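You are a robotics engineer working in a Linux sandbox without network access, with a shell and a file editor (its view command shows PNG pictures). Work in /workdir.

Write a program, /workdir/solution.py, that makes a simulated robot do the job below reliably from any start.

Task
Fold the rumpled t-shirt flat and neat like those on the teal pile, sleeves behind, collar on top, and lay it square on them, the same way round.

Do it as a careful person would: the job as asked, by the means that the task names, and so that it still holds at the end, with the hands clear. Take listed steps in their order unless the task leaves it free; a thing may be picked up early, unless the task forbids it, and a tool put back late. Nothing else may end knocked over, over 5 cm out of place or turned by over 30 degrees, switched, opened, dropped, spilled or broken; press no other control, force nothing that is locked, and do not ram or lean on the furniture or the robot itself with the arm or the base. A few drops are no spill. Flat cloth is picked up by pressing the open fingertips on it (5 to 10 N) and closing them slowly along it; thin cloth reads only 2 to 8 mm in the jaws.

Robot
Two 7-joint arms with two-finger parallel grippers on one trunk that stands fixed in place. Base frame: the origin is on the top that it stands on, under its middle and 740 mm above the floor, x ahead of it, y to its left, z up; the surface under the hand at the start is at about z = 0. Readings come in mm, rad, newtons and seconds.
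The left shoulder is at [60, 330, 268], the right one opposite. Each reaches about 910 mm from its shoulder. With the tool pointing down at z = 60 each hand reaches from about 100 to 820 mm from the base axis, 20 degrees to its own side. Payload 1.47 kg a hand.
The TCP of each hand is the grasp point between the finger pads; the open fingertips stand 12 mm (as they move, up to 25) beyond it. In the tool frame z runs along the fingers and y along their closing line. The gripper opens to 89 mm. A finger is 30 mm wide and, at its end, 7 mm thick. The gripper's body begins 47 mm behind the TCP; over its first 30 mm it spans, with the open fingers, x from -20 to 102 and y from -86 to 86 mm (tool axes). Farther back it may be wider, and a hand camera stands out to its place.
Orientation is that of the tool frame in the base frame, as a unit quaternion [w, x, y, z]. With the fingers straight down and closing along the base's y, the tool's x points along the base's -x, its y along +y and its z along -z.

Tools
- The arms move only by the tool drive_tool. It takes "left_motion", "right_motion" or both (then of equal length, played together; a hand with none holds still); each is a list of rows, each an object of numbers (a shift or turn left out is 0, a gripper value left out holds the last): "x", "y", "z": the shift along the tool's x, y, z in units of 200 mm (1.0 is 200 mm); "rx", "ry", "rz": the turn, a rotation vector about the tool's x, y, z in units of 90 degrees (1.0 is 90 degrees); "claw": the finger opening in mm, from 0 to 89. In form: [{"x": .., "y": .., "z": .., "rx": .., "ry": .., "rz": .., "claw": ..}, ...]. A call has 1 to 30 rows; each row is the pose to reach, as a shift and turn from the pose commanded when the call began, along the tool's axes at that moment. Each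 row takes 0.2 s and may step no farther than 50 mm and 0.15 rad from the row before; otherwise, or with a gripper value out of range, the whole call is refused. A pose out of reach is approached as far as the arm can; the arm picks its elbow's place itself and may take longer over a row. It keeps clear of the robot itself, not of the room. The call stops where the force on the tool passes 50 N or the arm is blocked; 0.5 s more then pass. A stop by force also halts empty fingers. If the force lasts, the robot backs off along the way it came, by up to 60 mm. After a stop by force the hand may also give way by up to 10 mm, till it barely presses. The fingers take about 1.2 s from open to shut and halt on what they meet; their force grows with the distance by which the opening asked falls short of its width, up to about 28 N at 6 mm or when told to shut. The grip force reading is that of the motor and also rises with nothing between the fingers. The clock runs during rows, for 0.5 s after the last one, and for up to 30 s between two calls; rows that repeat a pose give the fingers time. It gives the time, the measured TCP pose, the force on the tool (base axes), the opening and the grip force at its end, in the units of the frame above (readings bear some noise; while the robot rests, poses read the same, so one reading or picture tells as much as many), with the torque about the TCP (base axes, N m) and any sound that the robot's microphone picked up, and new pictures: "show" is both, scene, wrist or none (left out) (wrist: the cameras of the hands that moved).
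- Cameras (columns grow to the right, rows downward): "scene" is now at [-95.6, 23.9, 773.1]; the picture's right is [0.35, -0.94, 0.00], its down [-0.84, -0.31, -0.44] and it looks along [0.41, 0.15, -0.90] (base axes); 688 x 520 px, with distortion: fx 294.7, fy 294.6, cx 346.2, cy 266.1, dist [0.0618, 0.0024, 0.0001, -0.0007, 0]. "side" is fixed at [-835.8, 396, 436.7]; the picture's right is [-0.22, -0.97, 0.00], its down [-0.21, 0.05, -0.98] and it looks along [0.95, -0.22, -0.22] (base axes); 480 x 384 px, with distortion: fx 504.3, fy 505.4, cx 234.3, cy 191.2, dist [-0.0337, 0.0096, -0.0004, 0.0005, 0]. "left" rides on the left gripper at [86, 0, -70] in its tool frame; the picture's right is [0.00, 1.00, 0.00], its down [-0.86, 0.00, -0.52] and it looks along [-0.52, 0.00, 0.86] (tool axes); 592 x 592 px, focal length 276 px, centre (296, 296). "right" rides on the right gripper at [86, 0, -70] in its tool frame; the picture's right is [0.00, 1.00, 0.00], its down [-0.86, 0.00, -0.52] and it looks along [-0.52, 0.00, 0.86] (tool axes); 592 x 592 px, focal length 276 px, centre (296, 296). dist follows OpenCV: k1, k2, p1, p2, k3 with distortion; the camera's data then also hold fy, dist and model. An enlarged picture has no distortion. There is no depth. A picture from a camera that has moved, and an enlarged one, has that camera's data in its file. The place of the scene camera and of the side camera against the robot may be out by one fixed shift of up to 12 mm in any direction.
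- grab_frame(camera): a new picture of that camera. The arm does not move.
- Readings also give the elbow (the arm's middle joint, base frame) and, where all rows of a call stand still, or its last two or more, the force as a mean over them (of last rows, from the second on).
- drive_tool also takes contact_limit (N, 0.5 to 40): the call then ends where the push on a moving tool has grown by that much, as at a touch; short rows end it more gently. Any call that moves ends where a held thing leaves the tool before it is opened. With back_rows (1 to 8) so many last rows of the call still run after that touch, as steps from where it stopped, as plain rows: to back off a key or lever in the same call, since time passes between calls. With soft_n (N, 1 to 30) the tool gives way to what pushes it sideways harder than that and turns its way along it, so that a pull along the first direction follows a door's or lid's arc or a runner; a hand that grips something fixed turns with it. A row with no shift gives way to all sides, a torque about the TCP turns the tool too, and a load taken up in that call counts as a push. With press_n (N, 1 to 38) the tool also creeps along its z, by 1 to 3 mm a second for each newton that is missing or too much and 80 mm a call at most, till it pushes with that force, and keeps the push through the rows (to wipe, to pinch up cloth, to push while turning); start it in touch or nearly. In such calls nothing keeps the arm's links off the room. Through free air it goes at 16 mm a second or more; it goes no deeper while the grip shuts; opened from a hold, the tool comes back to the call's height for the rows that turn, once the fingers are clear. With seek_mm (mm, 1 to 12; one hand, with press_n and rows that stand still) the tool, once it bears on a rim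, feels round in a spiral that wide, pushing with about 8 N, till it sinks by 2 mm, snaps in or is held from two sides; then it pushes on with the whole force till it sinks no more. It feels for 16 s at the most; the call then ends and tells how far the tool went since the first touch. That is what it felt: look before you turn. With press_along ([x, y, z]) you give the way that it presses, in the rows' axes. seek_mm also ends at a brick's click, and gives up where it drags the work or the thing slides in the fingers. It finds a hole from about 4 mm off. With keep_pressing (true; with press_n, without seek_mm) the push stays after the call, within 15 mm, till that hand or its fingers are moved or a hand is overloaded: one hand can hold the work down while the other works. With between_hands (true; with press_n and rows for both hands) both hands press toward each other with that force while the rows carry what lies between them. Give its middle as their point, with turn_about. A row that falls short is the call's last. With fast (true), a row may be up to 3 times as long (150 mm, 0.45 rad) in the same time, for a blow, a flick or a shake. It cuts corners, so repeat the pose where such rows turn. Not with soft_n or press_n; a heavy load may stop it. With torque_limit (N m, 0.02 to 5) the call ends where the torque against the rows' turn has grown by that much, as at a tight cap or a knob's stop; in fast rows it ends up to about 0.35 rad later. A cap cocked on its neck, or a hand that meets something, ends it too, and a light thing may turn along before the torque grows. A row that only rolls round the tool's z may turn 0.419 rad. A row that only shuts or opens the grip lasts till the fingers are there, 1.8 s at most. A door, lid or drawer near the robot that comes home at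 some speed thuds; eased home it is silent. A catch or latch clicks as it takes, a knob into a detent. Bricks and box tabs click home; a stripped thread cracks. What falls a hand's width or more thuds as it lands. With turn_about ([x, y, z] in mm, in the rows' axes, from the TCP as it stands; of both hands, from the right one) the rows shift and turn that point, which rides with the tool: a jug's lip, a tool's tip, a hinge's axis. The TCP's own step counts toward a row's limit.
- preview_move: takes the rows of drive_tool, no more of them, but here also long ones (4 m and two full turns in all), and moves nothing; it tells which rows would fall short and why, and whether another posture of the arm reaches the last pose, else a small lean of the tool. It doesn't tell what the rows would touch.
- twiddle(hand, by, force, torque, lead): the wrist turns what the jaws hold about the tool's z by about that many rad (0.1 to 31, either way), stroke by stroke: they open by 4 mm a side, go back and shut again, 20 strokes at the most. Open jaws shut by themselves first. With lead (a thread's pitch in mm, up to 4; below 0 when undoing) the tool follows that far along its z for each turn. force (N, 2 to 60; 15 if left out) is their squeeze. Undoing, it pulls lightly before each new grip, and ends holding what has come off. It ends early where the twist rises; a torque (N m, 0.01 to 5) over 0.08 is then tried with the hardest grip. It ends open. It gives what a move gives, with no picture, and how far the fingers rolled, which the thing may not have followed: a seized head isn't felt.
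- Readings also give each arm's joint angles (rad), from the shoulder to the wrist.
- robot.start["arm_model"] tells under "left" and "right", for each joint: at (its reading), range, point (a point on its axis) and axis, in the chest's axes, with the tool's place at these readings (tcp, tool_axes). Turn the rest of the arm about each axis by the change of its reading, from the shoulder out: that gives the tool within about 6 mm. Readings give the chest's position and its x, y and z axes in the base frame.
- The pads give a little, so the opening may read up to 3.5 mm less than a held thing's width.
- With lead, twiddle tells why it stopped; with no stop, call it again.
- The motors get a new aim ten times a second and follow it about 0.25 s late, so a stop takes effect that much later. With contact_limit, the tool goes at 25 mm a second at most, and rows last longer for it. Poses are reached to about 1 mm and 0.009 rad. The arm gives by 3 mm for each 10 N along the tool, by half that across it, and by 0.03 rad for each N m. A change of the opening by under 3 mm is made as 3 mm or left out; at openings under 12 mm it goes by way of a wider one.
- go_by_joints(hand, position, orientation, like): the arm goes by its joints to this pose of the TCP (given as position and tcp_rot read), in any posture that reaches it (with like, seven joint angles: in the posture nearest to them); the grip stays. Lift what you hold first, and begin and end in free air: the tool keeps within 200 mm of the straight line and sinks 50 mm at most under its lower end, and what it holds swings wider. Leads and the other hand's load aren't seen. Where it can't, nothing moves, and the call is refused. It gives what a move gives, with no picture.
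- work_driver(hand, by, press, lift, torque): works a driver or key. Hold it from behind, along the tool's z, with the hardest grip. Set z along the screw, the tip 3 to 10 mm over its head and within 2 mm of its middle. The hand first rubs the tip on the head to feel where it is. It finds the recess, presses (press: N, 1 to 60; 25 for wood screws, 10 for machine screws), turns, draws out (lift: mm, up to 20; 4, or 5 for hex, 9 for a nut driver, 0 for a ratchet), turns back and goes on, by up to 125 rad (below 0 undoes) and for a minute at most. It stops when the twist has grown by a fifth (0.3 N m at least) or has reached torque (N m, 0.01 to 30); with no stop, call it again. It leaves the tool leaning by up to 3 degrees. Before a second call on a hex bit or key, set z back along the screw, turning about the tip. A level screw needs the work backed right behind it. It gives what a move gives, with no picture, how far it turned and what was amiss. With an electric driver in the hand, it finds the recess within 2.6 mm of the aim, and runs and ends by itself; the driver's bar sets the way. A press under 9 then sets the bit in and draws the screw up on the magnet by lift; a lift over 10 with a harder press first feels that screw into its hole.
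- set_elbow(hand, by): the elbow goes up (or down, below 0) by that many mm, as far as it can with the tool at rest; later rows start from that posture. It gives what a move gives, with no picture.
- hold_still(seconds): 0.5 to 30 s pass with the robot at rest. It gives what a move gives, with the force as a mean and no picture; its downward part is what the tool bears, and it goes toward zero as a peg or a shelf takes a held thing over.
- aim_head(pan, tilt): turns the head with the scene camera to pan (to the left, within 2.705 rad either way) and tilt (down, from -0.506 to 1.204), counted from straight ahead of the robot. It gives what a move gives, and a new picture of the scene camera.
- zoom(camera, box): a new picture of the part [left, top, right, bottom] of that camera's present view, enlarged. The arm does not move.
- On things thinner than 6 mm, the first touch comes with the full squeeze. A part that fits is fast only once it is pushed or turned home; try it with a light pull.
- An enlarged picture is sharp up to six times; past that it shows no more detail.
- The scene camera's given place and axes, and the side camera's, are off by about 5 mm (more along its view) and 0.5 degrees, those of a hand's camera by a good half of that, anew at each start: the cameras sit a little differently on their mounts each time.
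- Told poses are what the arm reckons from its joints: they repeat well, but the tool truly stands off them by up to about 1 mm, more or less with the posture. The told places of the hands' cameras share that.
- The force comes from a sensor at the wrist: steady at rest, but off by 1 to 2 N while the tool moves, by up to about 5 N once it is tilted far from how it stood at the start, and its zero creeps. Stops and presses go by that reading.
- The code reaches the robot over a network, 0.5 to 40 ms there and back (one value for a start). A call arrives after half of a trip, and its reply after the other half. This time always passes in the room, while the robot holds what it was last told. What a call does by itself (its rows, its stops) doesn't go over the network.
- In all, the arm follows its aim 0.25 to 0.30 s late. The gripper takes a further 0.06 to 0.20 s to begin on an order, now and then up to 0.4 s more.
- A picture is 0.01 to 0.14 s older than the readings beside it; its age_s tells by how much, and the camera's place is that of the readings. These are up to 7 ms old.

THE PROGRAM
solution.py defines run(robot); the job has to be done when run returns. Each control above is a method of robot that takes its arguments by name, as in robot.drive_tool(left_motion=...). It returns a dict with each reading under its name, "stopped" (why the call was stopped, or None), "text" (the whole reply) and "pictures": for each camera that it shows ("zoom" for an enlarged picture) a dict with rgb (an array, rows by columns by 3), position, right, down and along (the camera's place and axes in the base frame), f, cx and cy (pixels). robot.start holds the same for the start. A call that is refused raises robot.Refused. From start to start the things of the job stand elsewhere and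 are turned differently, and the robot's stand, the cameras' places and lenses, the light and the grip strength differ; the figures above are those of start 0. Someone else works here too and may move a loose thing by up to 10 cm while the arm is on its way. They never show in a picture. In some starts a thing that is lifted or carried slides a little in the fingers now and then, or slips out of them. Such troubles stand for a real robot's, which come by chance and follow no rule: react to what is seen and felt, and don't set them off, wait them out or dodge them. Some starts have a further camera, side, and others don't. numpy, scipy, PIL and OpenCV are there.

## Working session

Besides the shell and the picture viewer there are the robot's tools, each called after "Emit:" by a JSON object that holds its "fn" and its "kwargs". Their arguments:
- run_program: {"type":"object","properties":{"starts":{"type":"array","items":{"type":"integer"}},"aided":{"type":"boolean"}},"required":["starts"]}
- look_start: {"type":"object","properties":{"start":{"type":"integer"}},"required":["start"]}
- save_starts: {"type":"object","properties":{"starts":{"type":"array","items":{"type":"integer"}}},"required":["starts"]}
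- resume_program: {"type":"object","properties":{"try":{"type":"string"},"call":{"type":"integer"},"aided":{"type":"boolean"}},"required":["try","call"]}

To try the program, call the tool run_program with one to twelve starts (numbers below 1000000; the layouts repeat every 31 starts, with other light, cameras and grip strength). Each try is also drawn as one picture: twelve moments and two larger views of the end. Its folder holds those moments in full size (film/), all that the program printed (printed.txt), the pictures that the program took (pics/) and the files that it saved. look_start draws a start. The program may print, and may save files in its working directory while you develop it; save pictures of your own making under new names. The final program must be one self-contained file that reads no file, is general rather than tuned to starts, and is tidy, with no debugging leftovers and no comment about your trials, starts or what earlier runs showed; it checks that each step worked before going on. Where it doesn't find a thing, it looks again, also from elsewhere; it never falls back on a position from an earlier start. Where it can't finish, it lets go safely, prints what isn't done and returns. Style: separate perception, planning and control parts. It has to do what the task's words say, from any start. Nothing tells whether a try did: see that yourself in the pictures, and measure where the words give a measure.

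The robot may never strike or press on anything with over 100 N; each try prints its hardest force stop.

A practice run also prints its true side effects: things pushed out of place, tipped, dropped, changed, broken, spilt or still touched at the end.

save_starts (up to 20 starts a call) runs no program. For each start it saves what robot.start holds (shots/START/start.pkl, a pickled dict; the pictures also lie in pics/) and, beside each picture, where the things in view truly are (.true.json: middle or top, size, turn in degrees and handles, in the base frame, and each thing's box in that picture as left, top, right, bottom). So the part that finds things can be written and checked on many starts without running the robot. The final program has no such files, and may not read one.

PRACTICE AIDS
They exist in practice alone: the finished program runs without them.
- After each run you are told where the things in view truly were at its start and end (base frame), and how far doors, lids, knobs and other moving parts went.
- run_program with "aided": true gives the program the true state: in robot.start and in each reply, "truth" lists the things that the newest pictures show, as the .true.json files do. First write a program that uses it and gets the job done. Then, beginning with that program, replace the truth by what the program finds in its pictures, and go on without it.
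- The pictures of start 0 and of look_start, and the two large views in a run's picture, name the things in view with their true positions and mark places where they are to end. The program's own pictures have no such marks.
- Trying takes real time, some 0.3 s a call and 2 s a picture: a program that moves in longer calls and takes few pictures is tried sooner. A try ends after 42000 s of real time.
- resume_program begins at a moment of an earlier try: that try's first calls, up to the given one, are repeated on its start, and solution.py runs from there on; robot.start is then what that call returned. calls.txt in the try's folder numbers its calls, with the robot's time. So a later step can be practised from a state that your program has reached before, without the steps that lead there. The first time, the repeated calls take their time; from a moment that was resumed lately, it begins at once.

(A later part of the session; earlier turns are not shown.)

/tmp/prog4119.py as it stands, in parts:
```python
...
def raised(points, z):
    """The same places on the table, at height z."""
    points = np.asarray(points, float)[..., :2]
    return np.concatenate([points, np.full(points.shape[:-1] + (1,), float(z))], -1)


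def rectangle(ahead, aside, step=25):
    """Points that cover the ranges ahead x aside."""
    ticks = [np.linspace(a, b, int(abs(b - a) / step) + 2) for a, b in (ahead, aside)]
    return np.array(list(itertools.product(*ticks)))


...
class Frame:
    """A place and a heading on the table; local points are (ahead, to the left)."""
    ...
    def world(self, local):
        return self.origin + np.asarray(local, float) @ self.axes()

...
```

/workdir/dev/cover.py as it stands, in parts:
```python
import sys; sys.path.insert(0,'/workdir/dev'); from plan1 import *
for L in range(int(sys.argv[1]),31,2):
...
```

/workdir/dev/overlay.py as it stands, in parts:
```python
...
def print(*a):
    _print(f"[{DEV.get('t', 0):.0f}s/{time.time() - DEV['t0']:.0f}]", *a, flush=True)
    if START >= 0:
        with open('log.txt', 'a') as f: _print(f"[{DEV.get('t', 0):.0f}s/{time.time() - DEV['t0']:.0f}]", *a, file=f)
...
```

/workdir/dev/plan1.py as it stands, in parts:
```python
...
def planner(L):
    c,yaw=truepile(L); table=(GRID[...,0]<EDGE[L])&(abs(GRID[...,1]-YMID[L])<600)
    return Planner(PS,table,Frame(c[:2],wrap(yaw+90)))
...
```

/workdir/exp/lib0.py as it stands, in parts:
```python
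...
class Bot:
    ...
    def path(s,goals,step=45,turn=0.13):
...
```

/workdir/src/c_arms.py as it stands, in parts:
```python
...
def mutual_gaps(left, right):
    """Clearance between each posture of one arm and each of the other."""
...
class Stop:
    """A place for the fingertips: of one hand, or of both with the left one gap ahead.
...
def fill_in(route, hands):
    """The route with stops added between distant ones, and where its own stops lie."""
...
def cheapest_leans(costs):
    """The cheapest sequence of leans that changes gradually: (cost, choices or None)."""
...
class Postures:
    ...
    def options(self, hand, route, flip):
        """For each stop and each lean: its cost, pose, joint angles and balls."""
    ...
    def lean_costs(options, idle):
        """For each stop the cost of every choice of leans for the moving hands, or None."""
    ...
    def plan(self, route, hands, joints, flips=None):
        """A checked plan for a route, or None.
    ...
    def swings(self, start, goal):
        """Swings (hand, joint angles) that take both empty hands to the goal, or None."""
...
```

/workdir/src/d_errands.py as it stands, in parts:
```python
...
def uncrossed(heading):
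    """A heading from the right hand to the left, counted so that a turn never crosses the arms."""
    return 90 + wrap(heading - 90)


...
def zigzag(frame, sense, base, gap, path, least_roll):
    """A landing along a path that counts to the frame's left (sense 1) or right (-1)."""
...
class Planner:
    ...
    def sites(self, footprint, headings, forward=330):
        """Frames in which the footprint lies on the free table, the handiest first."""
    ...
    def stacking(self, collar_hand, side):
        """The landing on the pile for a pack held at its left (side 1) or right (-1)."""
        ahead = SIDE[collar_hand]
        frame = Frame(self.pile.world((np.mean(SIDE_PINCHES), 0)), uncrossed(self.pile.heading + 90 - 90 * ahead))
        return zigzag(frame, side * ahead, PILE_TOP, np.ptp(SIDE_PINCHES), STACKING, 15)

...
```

```bash
cd /workdir; cat > dev/whyfail.py <<'E'
import sys; sys.path.insert(0,'/workdir/dev'); from plan1 import *
def reason(route):
    r,m=fill_in(route,HANDS); O={(h,f):PS.options(h,r,f) for h in HANDS for f in(0,1)}
    def name(k): return str(np.searchsorted(m,k))+('' if k in m else '-')
    bad={k:[name(i) for i,o in enumerate(v) if not len(o[0])] for k,v in O.items()}
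    for h in HANDS:
        if bad[h,0] and bad[h,1]: return f'{h[0]}:'+'/'.join(','.join(dict.fromkeys(bad[h,f])) for f in(0,1))
    out=[]
    for fl in(0,1):
        for fr in(0,1):
            if bad['left',fl] or bad['right',fr]: continue
            g=[mutual_gaps(x[5],y[5]).max() for x,y in zip(O['left',fl],O['right',fr])]
            if min(g)<SAFE_GAP: out.append(f'{fl}{fr}gap{min(g):.0f}@{name(int(np.argmin(g)))}'); continue
            c=PS.lean_costs({'left':O['left',fl],'right':O['right',fr]},None)
            if not cheapest_leans(c)[1]: out.append(f'{fl}{fr}dp'); continue
            out.append(f'{fl}{fr}track')
    p=PS.plan(route,HANDS,PS.rest)
    if p: return 'OK' if all(PS.swings(e,PS.rest) is not None for e in(p.first,p.last)) else 'swing'
    return ' '.join(out)
for L in map(int,sys.argv[1:]):
    P=planner(L); print('L',L,P.pile,P.sides,EDGE[L])
    body, sleeves = rectangle((-170, 170), (-120, 120)), rectangle((-255, 255), (-70, 70))
    for site in itertools.islice(P.sites(np.r_[body, sleeves], (90, 75, 105, 60, 120)), 7):
        for sense in(1,-1):
            pack=Frame(site.origin, site.heading + 90 * sense); out=[reason(zigzag(site, sense, 0, 250, HALVING, 0))]
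            for hand,side in P.sides:
                pinch = Stop(raised(pack.world((np.mean(SIDE_PINCHES), side * SIDE_LINE)), 0), uncrossed(pack.heading + 90 - 90 * SIDE[hand]), np.ptp(SIDE_PINCHES), **UPRIGHT)
                above = replace(pinch, centre=pinch.centre + (0, 0, 170), gap=240); pick = [above] + [replace(pinch, centre=pinch.centre + (0, 0, z)) for z in (70, 15)]
                landing=P.stacking(hand,side); hover=landing[0]; lift=replace(hover, centre=raised(pinch.centre, 330), heading=pinch.heading)
                out.append(f'[{hand[0]}{side} {pinch.heading:.0f}>{hover.heading:.0f}] '+reason(pick+[lift]+landing))
            print(' ',site.origin.round(),site.heading,sense,' | '.join(out))
E
python dev/whyfail.py 5 17 7 > /tmp/a.log & python dev/whyfail.py 6 21 23 > /tmp/b.log; wait; cat /tmp/a.log /tmp/b.log
```

```text
L 5 Frame(origin=array([205., 143.]), heading=167.0) [('right', -1)] 450
  [ 294. -285.] 90 1 OK | [r-1 0>-13] swing
  [ 294. -285.] 90 -1 OK | [r-1 180>-13] l:0,4-/0,8,9
  [ 294. -343.] 90 1 OK | [r-1 0>-13] r:0/0
  [ 294. -343.] 90 -1 OK | [r-1 180>-13] l:0,1,2,4-/0,1,2,8,9
  [ 275. -265.] 105 1 OK | [r-1 15>-13] r:0/0
  [ 275. -265.] 105 -1 OK | [r-1 195>-13] l:0,1,2,4-/0,1,2,8,9
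  [ 294. -402.] 90 1 OK | [r-1 0>-13] r:0/0,1,2
  [ 294. -402.] 90 -1 OK | [r-1 180>-13] l:0,1,2,3-,4-/0,1,2,3-,8,9
  [ 275. -304.] 75 1 r:3,4/3,4 | [r-1 -15>-13] 00gap13@1 01gap5@10-
  [ 275. -304.] 75 -1 OK | [r-1 165>-13] l:4-/8,9
  [ 275. -324.] 105 1 OK | [r-1 15>-13] r:0/0,2
  [ 275. -324.] 105 -1 OK | [r-1 195>-13] l:0,1,2,4-/0,1,2,8,9
  [ 256. -265.] 120 1 OK | [r-1 30>-13] r:0/0
  [ 256. -265.] 120 -1 OK | [r-1 210>-13] l:0,4-/0,8,9
L 17 Frame(origin=array([283., 148.]), heading=158.0) [('left', 1), ('right', 1)] 500
  [ 332. -285.] 90 1 OK | [l1 180>158] l:0/0 | [r1 0>-22] l:0,1,2/0,1,2
  [ 332. -285.] 90 -1 OK | [l1 0>158] 10gap-12@1 | [r1 180>-22] 10track
  [ 313. -285.] 75 1 r:3,4/3,4 | [l1 165>158] 01gap-30@0 11gap17@0 | [r1 -15>-22] l:0,1,2/0,1,2
  [ 313. -285.] 75 -1 OK | [l1 -15>158] 10gap-0@1 | [r1 165>-22] 10track
  [ 313. -285.] 105 1 OK | [l1 195>158] l:0,1,2/0,1,2 | [r1 15>-22] l:0,1,2/0,1,2
  [ 313. -285.] 105 -1 OK | [l1 15>158] r:0/0,4-,4,5 | [r1 195>-22] 10gap-8@2
  [ 275. -285.] 90 1 00track 01track 10track 11track | [l1 180>158] l:0/0 | [r1 0>-22] l:0,1,2/0,1,2
  [ 275. -285.] 90 -1 OK | [l1 0>158] r:0/0,4-,4,5 | [r1 180>-22] 10track
  [ 332. -343.] 90 1 OK | [l1 180>158] l:0,1,2/0,1,2 | [r1 0>-22] l:0,1,2,3-/0,1,2,3-
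  [ 332. -343.] 90 -1 OK | [l1 0>158] r:0/0,4-,4,5 | [r1 180>-22] 10gap-0@2
  [ 294. -245.] 120 1 OK | [l1 210>158] l:0/0 | [r1 30>-22] l:0/0
  [ 294. -245.] 120 -1 OK | [l1 30>158] r:0/0,4-,4,5 | [r1 210>-22] 10gap-27@2
  [ 275. -245.] 105 1 OK | [l1 195>158] l:0/0 | [r1 15>-22] l:0/0
  [ 275. -245.] 105 -1 OK | [l1 15>158] r:0/0,4-,4,5 | [r1 195>-22] 10gap11@2
L 7 Frame(origin=array([ 268., -238.]), heading=19.0) [('left', 1), ('right', 1)] 650
  [332. 186.] 90 1 l:4/4 | [l1 180>19] 10track | [r1 0>199] 10track
  [332. 186.] 90 -1 OK | [l1 0>19] OK | [r1 180>199] l:0/0
  [464.  69.] 105 1 r:2/2 | [l1 195>19] r:0/0,1,2,3-,8,9,10- | [r1 15>199] l:0,1,2,3-,4-,4,5,6-/0
  [464.  69.] 105 -1 r:3,4/3,4 | [l1 15>19] OK | [r1 195>199] OK
  [501.  69.] 90 1 l:2/2 | [l1 180>19] r:0/0,1,2,3-,3,8,9,10- | [r1 0>199] l:0,1,2,3-,3,4-,4,5,6-/0
  [501.  69.] 90 -1 l:0,3,4/0,3,4 | [l1 0>19] l:0,1,2,3-,3/0 | [r1 180>199] r:0/0,1,2,3-,3
  [407. 128.] 105 1 OK | [l1 195>19] 10gap-0@1 | [r1 15>199] 10gap-0@1
  [407. 128.] 105 -1 OK | [l1 15>19] OK | [r1 195>199] 00gap-17@0 01gap-17@0 10gap-22@0 11gap-17@0
  [426.  69.] 120 1 OK | [l1 210>19] 10gap-12@1 | [r1 30>199] 10gap-12@1
  [426.  69.] 120 -1 r:4/4 | [l1 30>19] OK | [r1 210>199] OK
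  [445.  10.] 120 1 r:2/2 | [l1 210>19] r:0,1,2/0,1,2,8,9,10- | [r1 30>199] l:0,1,2,4-,4,5,6-/0
  [445.  10.] 120 -1 r:4/3,4 | [l1 30>19] OK | [r1 210>199] OK
  [351. 147.] 120 1 OK | [l1 210>19] 10track | [r1 30>199] 10track
  [351. 147.] 120 -1 OK | [l1 30>19] OK | [r1 210>199] 00gap16@6 01track 10gap-0@1 11track
L 6 Frame(origin=array([206., 101.]), heading=-159.0) [('left', 1), ('right', 1)] 450
  [ 294. -304.] 90 1 OK | [l1 180>201] l:0,1,2/0,1,2 | [r1 0>21] l:0,1,2/0,1,2
  [ 294. -304.] 90 -1 OK | [l1 0>201] r:0/0,4-,6 | [r1 180>21] 10gap13@2
  [ 294. -363.] 90 1 OK | [l1 180>201] l:0,1,2,3-/0,1,2,3- | [r1 0>21] l:0,1,2,3-/0,1,2,3-
  [ 294. -363.] 90 -1 OK | [l1 0>201] r:0/0,4-,6 | [r1 180>21] 10gap-18@2
  [ 275. -285.] 105 1 OK | [l1 195>201] l:0,1,2/0,1,2 | [r1 15>21] l:0,1,2/0,1,2
  [ 275. -285.] 105 -1 OK | [l1 15>201] r:0/0,4-,6 | [r1 195>21] 10gap-0@2
  [ 275. -304.] 75 1 r:3,4/3,4 | [l1 165>201] 01gap-47@0 11gap-28@0 | [r1 -15>21] l:0,1,2/0,1,2
  [ 275. -304.] 75 -1 OK | [l1 -15>201] 10gap-12@1 | [r1 165>21] 10track
  [ 294. -422.] 90 1 OK | [l1 180>201] l:0,1,2,3-/0,1,2,3- | [r1 0>21] l:0,1,2,3-/0,1,2,3-
  [ 294. -422.] 90 -1 OK | [l1 0>201] r:0/0,1,2,4-,6 | [r1 180>21] r:0,1,2/4
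  [ 275. -343.] 105 1 OK | [l1 195>201] l:0,1,2,3-/0,1,2,3- | [r1 15>21] l:0,1,2,3-/0,1,2,3-
  [ 275. -343.] 105 -1 OK | [l1 15>201] r:0/0,1,2,4-,6 | [r1 195>21] r:0,1,2/4
  [ 275. -363.] 75 1 OK | [l1 165>201] l:0,1,2/0,1,2 | [r1 -15>21] l:0,1,2,3-/0,1,2,3-
  [ 275. -363.] 75 -1 OK | [l1 -15>201] r:0/0,4-,6 | [r1 165>21] 10gap3@2
L 21 Frame(origin=array([225., 112.]), heading=-177.0) [('left', 1), ('right', 1)] 480
  [ 332. -285.] 90 1 OK | [l1 180>183] l:0/0 | [r1 0>3] l:0,1,2/0,1,2
  [ 332. -285.] 90 -1 OK | [l1 0>183] 10gap-12@1 | [r1 180>3] 10track
  [ 275. -285.] 90 1 00track 01track 10track 11track | [l1 180>183] l:0/0 | [r1 0>3] l:0,1,2/0,1,2
  [ 275. -285.] 90 -1 OK | [l1 0>183] r:0/0,4-,4,5,6-,6,8-,9 | [r1 180>3] 10track
  [ 332. -343.] 90 1 OK | [l1 180>183] l:0,1,2/0,1,2 | [r1 0>3] l:0,1,2,3-/0,1,2,3-
  [ 332. -343.] 90 -1 OK | [l1 0>183] r:0/0,4-,4,5,6-,6,8-,9 | [r1 180>3] 10gap-0@2
  [ 294. -285.] 105 1 OK | [l1 195>183] l:0,1,2/0,1,2 | [r1 15>3] l:0,1,2/0,1,2
  [ 294. -285.] 105 -1 OK | [l1 15>183] r:0/0,4-,4,5,6-,6,8-,9 | [r1 195>3] 10gap-18@2
  [ 294. -285.] 75 1 r:3,4/3,4 | [l1 165>183] 01gap-40@0 11gap4@0 | [r1 -15>3] l:0/0
  [ 294. -285.] 75 -1 OK | [l1 -15>183] 10gap-12@2 | [r1 165>3] 10track
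  [ 275. -343.] 90 1 OK | [l1 180>183] l:0,1,2/0,1,2 | [r1 0>3] l:0,1,2,3-/0,1,2,3-
  [ 275. -343.] 90 -1 OK | [l1 0>183] r:0/0,4-,4,5,6-,6,8-,9 | [r1 180>3] 10gap-0@1
  [ 332. -402.] 90 1 OK | [l1 180>183] l:0,1,2,3-/0,1,2,3- | [r1 0>3] l:0,1,2,3-/0,1,2,3-
  [ 332. -402.] 90 -1 OK | [l1 0>183] r:0/0,1,2,4-,4,5,6-,6,8-,9 | [r1 180>3] r:0/4,5,6-
L 23 Frame(origin=array([226.,  33.]), heading=176.0) [('left', 1), ('right', 1), ('right', -1)] 500
  [ 332. -383.] 90 1 OK | [l1 180>176] l:0,1,2,3-/0,1,2,3- | [r1 0>-4] l:0,1,2,3-/0,1,2,3- | [r-1 0>-4] r:0/0,2
  [ 332. -383.] 90 -1 OK | [l1 0>176] r:0/0,4-,5,6-,7,8- | [r1 180>-4] 10gap-12@1 | [r-1 180>-4] l:0,1,2,3-,4-,6/0,1,2,3-
  [ 275. -363.] 90 1 OK | [l1 180>176] l:0,1,2,3-/0,1,2,3- | [r1 0>-4] l:0,1,2,3-/0,1,2,3- | [r-1 0>-4] r:0/0
  [ 275. -363.] 90 -1 00track 01track 10track 11track | [l1 0>176] r:0/0,4-,5,6-,7,8- | [r1 180>-4] 10gap-24@1 | [r-1 180>-4] l:0,1,2,3-,4-,6/0,1,2,3-
  [ 313. -383.] 75 1 OK | [l1 165>176] l:0,1,2/0,1,2 | [r1 -15>-4] l:0,1,2,3-/0,1,2,3- | [r-1 -15>-4] r:0/0
  [ 313. -383.] 75 -1 OK | [l1 -15>176] r:0/0,4-,5,6-,7,8- | [r1 165>-4] 10gap3@9 | [r-1 165>-4] l:0,1,2,4-,6/0,1,2
  [ 313. -383.] 105 1 OK | [l1 195>176] l:0,1,2,3-/0,1,2,3- | [r1 15>-4] l:0,1,2,3-/0,1,2,3- | [r-1 15>-4] r:0/0,1,2,4-,4,5,6-,6,8-,8,9,10-
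  [ 313. -383.] 105 -1 OK | [l1 15>176] r:0/0,1,2 | [r1 195>-4] r:0,1,4-/4,5,6-,10-,10 | [r-1 195>-4] l:0,1,2,3-,4-,6/0,1,2,3-
  [ 332. -442.] 90 1 OK | [l1 180>176] l:0,1,2,3-/0,1,2,3- | [r1 0>-4] l:0,1,2,3-,3/0,1,2,3-,3 | [r-1 0>-4] l:0/0
  [ 332. -442.] 90 -1 OK | [l1 0>176] l:0,4,5,6-,6,8-,8,9,10-/0 | [r1 180>-4] r:0,2,4-/4,5,6-,10-,10 | [r-1 180>-4] l:0,1,2,3-,4-,6/0,1,2,3-
  [ 275. -422.] 90 1 00gap20@4 01gap20@4 10gap20@4 11gap20@4 | [l1 180>176] l:0,1,2,3-/0,1,2,3- | [r1 0>-4] l:0,1,2,3-/0,1,2,3- | [r-1 0>-4] r:0/0,1,2
  [ 275. -422.] 90 -1 OK | [l1 0>176] r:0,3-/0,1,2,3-,4-,5,6-,7,8- | [r1 180>-4] r:0,1,2/4,5,6-,10-,10 | [r-1 180>-4] l:0,1,2,3-,4-,6/0,1,2,3-
  [ 369. -343.] 90 1 OK | [l1 180>176] l:0,1,2/0,1,2 | [r1 0>-4] l:0,1,2,3-/0,1,2,3- | [r-1 0>-4] 00gap-30@0 01gap-30@0 10gap-30@0 11gap-30@0
  [ 369. -343.] 90 -1 OK | [l1 0>176] 10gap-28@0 | [r1 180>-4] 10gap-0@1 | [r-1 180>-4] l:0,1,2,4-,6/0,1,2
```

```bash
cd /workdir; ls; wc -l src/* dev/* sim/* ; cat build.sh
```

```text
build.sh
cmd
dev
exp
old
pics
runs
shots
sim
solution.py
src
start0
tools
view
     79 src/a_head.py
    260 src/b_sight.py
    360 src/c_arms.py
    195 src/d_errands.py
    287 src/e_control.py
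      0 dev/__pycache__
     15 dev/an1.py
      5 dev/an2.py
     24 dev/an3.py
     50 dev/arm.py
      7 dev/cover.py
     35 dev/feas.py
     18 dev/feas2.py
    104 dev/overlay.py
     25 dev/plan1.py
     18 dev/runmock.py
     31 dev/whyfail.py
      0 sim/__pycache__
      0 sim/cache
    168 sim/cloth.py
     72 sim/ctl.py
    165 sim/jit.py
    264 sim/mock.py
     11 sim/p0.py
     13 sim/s1.py
     10 sim/s2.py
     16 sim/s3.py
     15 sim/s4.py
      9 sim/t0.py
   2256 total
#!/bin/bash
# build.sh out [overlay files...]
out=$1; shift; cd /workdir; cat src/*.py "$@" > $outwc: dev/__pycache__: Is a directory
wc: sim/__pycache__: Is a directory
wc: sim/cache: Is a directory
```

```bash
cd /workdir; cat src/a_head.py src/c_arms.py
```

```text
"""Fold a rumpled t-shirt and lay it on the pile of folded ones.

The shirt is opened out by hanging it from its corners till its shoulders can be
pinched.  Held by them it is laid down folded in half, front up.  Both hands then
pinch it along one side's fold line and lay it on the pile in a zigzag, which tucks
both sides and sleeves underneath.  A look after every step decides the next one.

Lengths are in mm and angles in degrees (joint angles in rad), in the base frame.
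"""
import itertools
from dataclasses import dataclass, replace

import cv2
import numpy as np
from scipy import ndimage
from scipy.spatial import cKDTree
from scipy.spatial.transform import Rotation

HANDS = ("left", "right")
OTHER = {"left": "right", "right": "left"}
SIDE = {"left": 1, "right": -1}


# ======================================================================= geometry

def vec(*values):
    return np.array(values, float)


def norm(v):
    return np.linalg.norm(v, axis=-1)


def unit(v):
    v = np.asarray(v, float)
    return v / np.maximum(norm(v), 1e-9)[..., None]


def toward(heading):
    return vec(np.cos(np.radians(heading)), np.sin(np.radians(heading)))


def heading_of(v):
    v = np.asarray(v)
    return np.degrees(np.arctan2(v[..., 1], v[..., 0]))


def wrap(angle):
    return (angle + 180) % 360 - 180


def raised(points, z):
    """The same places on the table, at height z."""
    points = np.asarray(points, float)[..., :2]
    return np.concatenate([points, np.full(points.shape[:-1] + (1,), float(z))], -1)


def rectangle(ahead, aside, step=25):
    """Points that cover the ranges ahead x aside."""
    ticks = [np.linspace(a, b, int(abs(b - a) / step) + 2) for a, b in (ahead, aside)]
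    return np.array(list(itertools.product(*ticks)))


@dataclass
class Frame:
    """A place and a heading on the table; local points are (ahead, to the left)."""
    origin: np.ndarray
    heading: float

    def axes(self):
        return np.array([toward(self.heading), toward(self.heading + 90)])

    def world(self, local):
        return self.origin + np.asarray(local, float) @ self.axes()

    def local(self, points):
        return (np.asarray(points)[..., :2] - self.origin) @ self.axes().T


# ================================================================ planning: the arms

FINGERTIP = 25          # from the TCP to the tips of the shut fingers
ROOM_X = (-180, 625)    # the arms keep between these, clear of the walls
SAFE_GAP = 20           # least clearance of a planned move
MOST_SAG = 60           # of an elbow, before it is raised again
TRIES_PER_ROUTE = 5
ROLLS = np.arange(-60, 61, 15)
PITCHES = vec(-42, -24, -12, 0, 12, 24, 42)
LEANS = np.array(list(itertools.product(ROLLS, PITCHES)), float)

# The mast of the head and its foot, as balls.
MAST = np.array([(-150 * f, 0, 780 * f) for f in np.linspace(0, 0.9, 14)]
                + [(x, 0, 70) for x in (30, 55, 80)])
MAST_RADIUS = 27

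# The balls that stand for an arm, from its column to its fingertips.
HAND_BALLS = np.array([(0, 0, -247, 40), (0, 0, -200, 40), (0, 0, -155, 40), (0, 0, -110, 42),
                       (0, 25, -75, 28), (0, -25, -75, 28), (86, 0, -85, 24), (55, 0, -110, 18),
                       (-45, 0, -120, 22), (0, 30, -28, 20), (0, -30, -28, 20), (0, 0, 5, 16)], float)
RADII = np.r_[[60] * 4, [50] * 2, [52] * 4, [48] * 2, [45] * 5, [40] * 2, HAND_BALLS[:, 3]]
TRUNK, LIMB, HAND = slice(0, 8), slice(6, None), slice(17, None)


def tool_axes(heading, roll, pitch, flip):
    """Tool orientations whose fingers close across the heading.

    Roll swings the fingertips to the left of the heading, pitch swings them against
    it; the camera lies along the heading, or opposite if flipped.
    """
    angles = np.stack(np.broadcast_arrays(heading, roll, pitch), -1)
    down = np.diag([-1.0, 1, -1] if flip else [1.0, -1, -1])
    return Rotation.from_euler("ZXY", angles, degrees=True).as_matrix() @ down


class Arm:
    """Kinematics and shape of one arm; every method takes a batch of postures."""

    def __init__(self, start, hand):
        model, chest = start["arm_model"][hand], np.array(start["chest position"], float)
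        self.zero, self.limits = np.array(model["at"]), np.array(model["range"])
        self.points, self.axes = np.array(model["point"]) + chest, unit(model["axis"])
        self.tcp = np.array(model["tcp"]) + chest
        self.tool = Rotation.from_matrix(np.array(model["tool_axes"]).T).as_matrix()
        self.skews = [np.cross(np.eye(3), axis) for axis in self.axes]
        self.shoulder = self.points[0]
        self.to_elbow = np.sign(self.axes[4] @ (self.points[3] - self.points[4]))
        self.roll_sense = -np.sign(self.axes[6] @ self.tool[:, 2])

    def forward(self, q):
        """TCP, tool axes, and the point and axis of each joint."""
        turn, shift = np.broadcast_to(np.eye(3), (len(q), 3, 3)), np.zeros((len(q), 3))
        points, axes = [], []
        for i, skew in enumerate(self.skews):
            points.append(turn @ self.points[i] + shift)
            axes.append(turn @ self.axes[i])
            angle = (q[:, i] - self.zero[i])[:, None, None]
            turn = turn @ (np.eye(3) + np.sin(angle) * skew + (1 - np.cos(angle)) * (skew @ skew))
            shift = points[-1] - turn @ self.points[i]
        return turn @ self.tcp + shift, turn @ self.tool, np.stack(points, 1), np.stack(axes, 1)

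    def solve(self, tcp, tool, q, steps, elbow_up):
        """Joint angles that reach the poses from q, and by how far they miss.

        Without elbow_up the joints take the least motion, as the robot's own do.
        """
        spare = np.broadcast_to(0.03 * elbow_up * np.eye(7)[2][:, None], (len(q), 7, 1))
        for _ in range(steps):
            at, axes, points, joints = self.forward(q)
            twist = 0.5 * np.cross(axes, tool, axis=1).sum(2)
            error = np.concatenate([(tcp - at) / 300, twist, -0.03 * q[:, 2:3]], 1)
            jacobian = np.concatenate([np.cross(joints, at[:, None] - points) / 300, joints, spare], 2)
            step = np.linalg.solve(jacobian @ jacobian.transpose(0, 2, 1) + 1e-4 * np.eye(7),
                                   jacobian @ error[..., None])[..., 0]
            step *= np.minimum(1, 0.4 / (np.abs(step).max(1, keepdims=True) + 1e-9))
            q = np.clip(q + step, self.limits[:, 0] + 0.05, self.limits[:, 1] - 0.05)
        at, axes = self.forward(q)[:2]
        return q, norm(tcp - at) + 200 * np.linalg.norm(tool - axes, axis=(1, 2))

    def reach(self, tcp, tool, wrist=None):
        """Elbow-up postures; wrist is the camera's heading counted from the arm's own."""
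        bearing = heading_of(tcp - 200 * tool[:, :, 2] - self.shoulder)
        if wrist is None:
            wrist = wrap(heading_of(tool[:, :, 0]) - bearing)
        q = np.tile(vec(0, -0.2, 0, 1.9, 0, 1.4, 0), (len(tcp), 1))
        q[:, 0] = np.radians(bearing) * np.sign(self.axes[0, 2])
        q[:, 6] = np.radians(wrist) * self.roll_sense
        return self.solve(tcp, tool, q, 14, True)

    def elbow_sag(self, q):
        """How far the elbow stands aside from its highest place."""
        points = self.forward(q[None])[2][0] - self.shoulder
        return abs(points[3] @ unit(np.cross(points[4], (0, 0, 1))))

    def straightened(self, a, b):
        """Postures from a to b between which the tool keeps near the straight line."""
        tcp, tool = self.forward(np.array([a, (a + b) / 2, b]))[:2]
        between = (tcp[0] + tcp[2]) / 2
        if norm(tcp[1] - between) < 45:
            return [a, b]
        q, miss = self.solve(between[None], tool[1:2], (a + b)[None] / 2, 10, True)
        return [a, b] if miss[0] > 3 else self.straightened(a, q[0]) + self.straightened(q[0], b)[1:]

    def balls(self, q):
        tcp, tool, points, axes = self.forward(q)
        shoulder, wrist, elbow = points[:, 0], points[:, 4], (points[:, 2] + points[:, 3]) / 2
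        centres = ([shoulder * (1, 1, f) for f in (0.15, 0.4, 0.65, 0.9)]
                   + [shoulder + axes[:, 1] * d for d in (-35, 35)]
                   + [shoulder + (points[:, 2] - shoulder) * f for f in (0.25, 0.5, 0.75, 1)]
                   + [elbow + axes[:, 3] * d for d in (-55, 55)]
                   + [wrist + axes[:, 4] * self.to_elbow * d for d in (300, 240, 180, 120, 60)]
                   + [wrist + axes[:, 5] * d for d in (-30, 30)]
                   + [tcp + tool @ ball[:3] for ball in HAND_BALLS])
        return np.stack(centres, 1)


def own_gap(balls):
    """Clearance of an arm from the mast, its own trunk, the walls and the table."""
    mast = norm(balls[:, LIMB, None] - MAST) - RADII[LIMB, None] - MAST_RADIUS
    trunk = norm(balls[:, HAND, None] - balls[:, None, TRUNK]) - RADII[HAND, None] - RADII[TRUNK]
    walls = np.minimum(balls[..., 0] - ROOM_X[0], ROOM_X[1] - balls[..., 0]) - RADII
    table = (balls[..., 2] - RADII)[:, 6:-3] + 10
    return np.min([mast.min((1, 2)), trunk.min((1, 2)), walls.min(1), table.min(1)], 0)


def mutual_gaps(left, right):
    """Clearance between each posture of one arm and each of the other."""
    a, b = (balls.reshape(-1, 3).astype(np.float32) for balls in (left, right))
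    squares = (a * a).sum(1)[:, None] + (b * b).sum(1) - 2 * a @ b.T
    apart = np.sqrt(np.maximum(squares, 0)) - np.tile(RADII, len(right)).astype(np.float32)
    apart = apart.reshape(len(left), len(RADII), -1) - RADII[:, None].astype(np.float32)
    return apart.min(1).reshape(len(left), len(right), -1).min(2)


@dataclass
class Stop:
    """A place for the fingertips: of one hand, or of both with the left one gap ahead.

    The fingers close across the heading.  Roll and pitch are (least, best, most).
    """
    centre: np.ndarray
    heading: float
    gap: float = 0
    roll: tuple = (-60, 0, 60)
    pitch: tuple = (-45, 0, 45)

    def tip(self, hand):
        return self.centre + np.r_[toward(self.heading), 0] * SIDE[hand] * self.gap / 2


@dataclass
class Plan:
    """For each stop of a route the hands' (TCP, tool axes) on the way there.

    With them go the joint angles at both ends, and the side of each hand's camera.
    """
    legs: list
    first: dict
    last: dict
    flips: dict


def fill_in(route, hands):
    """The route with stops added between distant ones, and where its own stops lie."""
    filled, marks = [route[0]], [0]
    for before, stop in zip(route, route[1:]):
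        longest = max(norm(stop.tip(h) - before.tip(h)) for h in hands)
        parts = int(max(longest / 130, abs(stop.heading - before.heading) / 30)) + 1
        for f in np.arange(1, parts + 1) / parts:
            filled.append(Stop(*(np.add(a, np.subtract(b, a) * f)
                                 for a, b in zip(vars(before).values(), vars(stop).values()))))
        marks.append(len(filled) - 1)
    return filled, marks


def rows_between(start, goal, stride=47):
    """Poses in steps small enough for one row each, alike in number for both hands."""
    turns = {h: Rotation.from_matrix(start[h][1].T @ goal[h][1]).as_rotvec() for h in goal}
    count = max(int(max(norm(goal[h][0] - start[h][0]) / stride, norm(turns[h]) / 0.14)) + 1 for h in goal)
    return [{h: (start[h][0] + (goal[h][0] - start[h][0]) * f,
                 start[h][1] @ Rotation.from_rotvec(turns[h] * f).as_matrix()) for h in goal}
            for f in np.arange(1, count + 1) / count]


def crowding(gap):
    """The cost of coming this near to something."""
    return np.where(gap < SAFE_GAP, 1e4, (np.maximum(60 - gap, 0) / 10) ** 2)


def cheapest_leans(costs):
    """The cheapest sequence of leans that changes gradually: (cost, choices or None)."""
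    grid = (len(ROLLS), len(PITCHES)) * costs[0].ndim
    totals = [costs[0].reshape(grid)]
    for cost in costs[1:]:
        best = totals[-1]
        for axis in range(len(grid)):
            shape = [5 if a == axis else 1 for a in range(len(grid))]
            best = ndimage.grey_erosion(best, structure=-vec(4, 1, 0, 1, 4).reshape(shape),
                                        mode="constant", cval=1e5)
        totals.append(cost.reshape(grid) + best)
    if totals[-1].min() >= 1e4:
        return np.inf, None
    cells, chosen, change = np.moveaxis(np.indices(grid), 0, -1), [], 0
    for total in totals[::-1]:
        index = np.argmin(total + change)
        steps = np.abs(cells - np.unravel_index(index, grid))
        change = np.where(steps.max(-1) > 2, 1e5, (steps ** 2).sum(-1))
        chosen.append(np.unravel_index(index, costs[0].shape))
    return totals[-1].min(), chosen[::-1]


class Postures:
    """Chooses how the tools lean along a route, so that the arms reach and stay clear."""

    def __init__(self, start):
        self.arms = {h: Arm(start, h) for h in HANDS}
        self.rest, self.aside = (
            {h: self.arms[h].reach(vec(x, y * SIDE[h], 410)[None], tool_axes(0, 0, 0, 0)[None])[0][0]
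             for h in HANDS} for x, y in ((380, 400), (310, 580)))

    def options(self, hand, route, flip):
        """For each stop and each lean: its cost, pose, joint angles and balls."""
        arm = self.arms[hand]
        tips, headings = np.array([s.tip(hand) for s in route]), np.array([s.heading for s in route])
        ranges = np.array([(s.roll, s.pitch) for s in route], float)[:, None]
        allowed = ((LEANS > ranges[..., 0] - 5) & (LEANS < ranges[..., 2] + 5)).all(2)
        stop, lean = np.nonzero(allowed)
        tool = tool_axes(headings[stop], *LEANS[lean].T, flip)
        tcp = tips[stop] - FINGERTIP * tool[:, :, 2]
        wrist = headings + 180 * flip - heading_of(tips - arm.shoulder)
        q, miss = arm.reach(tcp, tool, (wrist + wrap(wrist[0]) - wrist[0])[stop])
        balls = arm.balls(q)
        off_axis = norm((balls[:, HAND][:, :2].mean(1) - arm.shoulder)[:, :2]) - 70
        awkward = np.maximum(np.c_[0.45 - q[:, 5], 0.5 - q[:, 3], q[:, 3] - 2.85], 0) @ (15, 20, 20)
        leaning = ((LEANS[lean] - ranges[stop, 0, :, 1]) / (30, 15)) ** 2
        cost = crowding(np.minimum(own_gap(balls), off_axis)) + awkward + leaning.sum(1)
        good = (miss < 1) & (cost < 1e4)
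        return [tuple(a[good & (stop == k)] for a in (lean, cost, tcp, tool, q, balls))
                for k in range(len(route))]

    @staticmethod
    def lean_costs(options, idle):
        """For each stop the cost of every choice of leans for the moving hands, or None."""
        tables = []
        for at_stop in zip(*options.values()):
            leans, costs, _, _, _, balls = zip(*at_stop)
            table = np.full((len(LEANS),) * len(leans), 1e5)
            if len(leans) == 2:
                table[np.ix_(*leans)] = costs[0][:, None] + costs[1] + crowding(mutual_gaps(*balls))
            else:
                table[leans[0]] = costs[0] + crowding(mutual_gaps(balls[0], idle)[:, 0])
            if table.min() >= 1e4:
                return None
            tables.append(table)
        return tables

    def least_gap(self, traces):
        """The least clearance while the arms pass through these postures together."""
        left, right = (self.arms[h].balls(np.array(traces[h])) for h in HANDS)
        apart = norm(left[:, :, None] - right[:, None]) - RADII[:, None] - RADII
        return min(apart.min(), own_gap(left).min(), own_gap(right).min())

    def foresee(self, poses, joints):
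        """Follow the poses as the robot would, raising an elbow wherever it has sagged.

        Gives for each pose the postures on the way (None if it is missed) and the raised elbows.
        """
        now = {h: [a[0] for a in self.arms[h].forward(joints[h][None])[:2]] for h in poses[0]}
        for goal in poses:
            traces = {h: [joints[h]] for h in HANDS}
            for row in rows_between(now, goal):
                for h in HANDS:
                    q = traces[h][-1][None]
                    if h in row:
                        q, miss = self.arms[h].solve(row[h][0][None], row[h][1][None], q, 3, False)
                        if miss[0] > 3:
                            yield None, []
                            return
                    traces[h].append(q[0])
            sagged = [h for h in goal if self.arms[h].elbow_sag(traces[h][-1]) > MOST_SAG]
            for h in HANDS:
                q = traces[h][-1][None]
                if h in sagged:
                    q = self.arms[h].solve(goal[h][0][None], goal[h][1][None], q, 10, True)[0]
                traces[h] = traces[h][1:] + [q[0]]
            now, joints = goal, {h: traces[h][-1] for h in HANDS}
            yield traces, sagged

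    def track(self, poses, joints):
        """How many of the poses are reached clear of everything, and the joint angles there."""
        for k, (traces, _) in enumerate(self.foresee(poses, joints)):
            if traces is None or self.least_gap(traces) < SAFE_GAP - 5:
                return k, joints
            joints = {h: traces[h][-1] for h in HANDS}
        return len(poses), joints

    def plan(self, route, hands, joints, flips=None):
        """A checked plan for a route, or None.

        With flips the hands go on from the given joint angles with their grip as it is.
        Without, they may start in any posture, and joints only tells of an idle arm.
        """
        route, marks = fill_in(route, hands)
        idle = self.arms[OTHER[hands[0]]].balls(joints[OTHER[hands[0]]][None])
        options = {(h, flip): self.options(h, route, flip)
                   for h in hands for flip in ([flips[h]] if flips else (0, 1))}
        options = {key: value for key, value in options.items() if all(len(o[0]) for o in value)}
        found = []
        for keys in itertools.product(*([key for key in options if key[0] == h] for h in hands)):
            costs = self.lean_costs({key[0]: options[key] for key in keys}, idle)
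            if costs:
                found.append((*cheapest_leans(costs), keys, costs))
        for _ in range(TRIES_PER_ROUTE):
            found = sorted((f for f in found if f[1]), key=lambda f: f[0])
            if not found:
                break
            _, cells, keys, costs = found[0]
            picks = [{key[0]: [a[options[key][k][0] == lean][0] for a in options[key][k][2:5]]
                      for key, lean in zip(keys, cell)} for k, cell in enumerate(cells)]
            poses = [{h: tuple(pick[h][:2]) for h in hands} for pick in picks]
            first = joints if flips else {**joints, **{h: picks[0][h][2] for h in hands}}
            reached, last = self.track(poses, first)
            if reached == len(poses):
                return Plan([poses[a + 1:b + 1] for a, b in zip([-1] + marks, marks)], first, last, dict(keys))
            for k in range(max(reached - 1, 0), reached + 1):
                for axis, lean in enumerate(cells[k]):
                    np.moveaxis(costs[k], axis, 0)[lean] += 15
            found[0] = (*cheapest_leans(costs), keys, costs)
        return None

    def swing(self, hand, start, goal, other, need):
        """The postures by which an empty hand swings clear to the goal, or None."""
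        arm = self.arms[hand]
        for way in (arm.straightened(start, goal), np.linspace(start, goal, 4)):
            trace = np.concatenate([np.linspace(a, b, 8) for a, b in zip(way, way[1:])])
            heights = arm.forward(trace)[0][:, 2]
            if (heights.min() >= min(130, heights[0] - 5, heights[-1] - 5)
                    and self.least_gap({hand: trace, OTHER[hand]: [other]}) >= need):
                return [(hand, q) for q in way[1:] if np.abs(goal - start).max() > 0.02]
        return None

    def swings(self, start, goal):
        """Swings (hand, joint angles) that take both empty hands to the goal, or None."""
        postures = [(start[h], self.rest[h], self.aside[h], goal[h]) for h in HANDS]
        need = min(SAFE_GAP - 5, self.least_gap({h: [start[h]] for h in HANDS}) - 5)
        queue, seen = [((0, 0), [])], {(0, 0)}
        for state, done in queue:
            for target, i in itertools.product((3, 1, 2), (0, 1)):
                after = state[:i] + (target,) + state[i + 1:]
                if after not in seen:
                    way = self.swing(HANDS[i], postures[i][state[i]], postures[i][target],
                                     postures[1 - i][state[1 - i]], need)
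                    if way is not None:
                        if after == (3, 3):
                            return done + way
                        seen.add(after)
                        queue.append((after, done + way))
        return None
```

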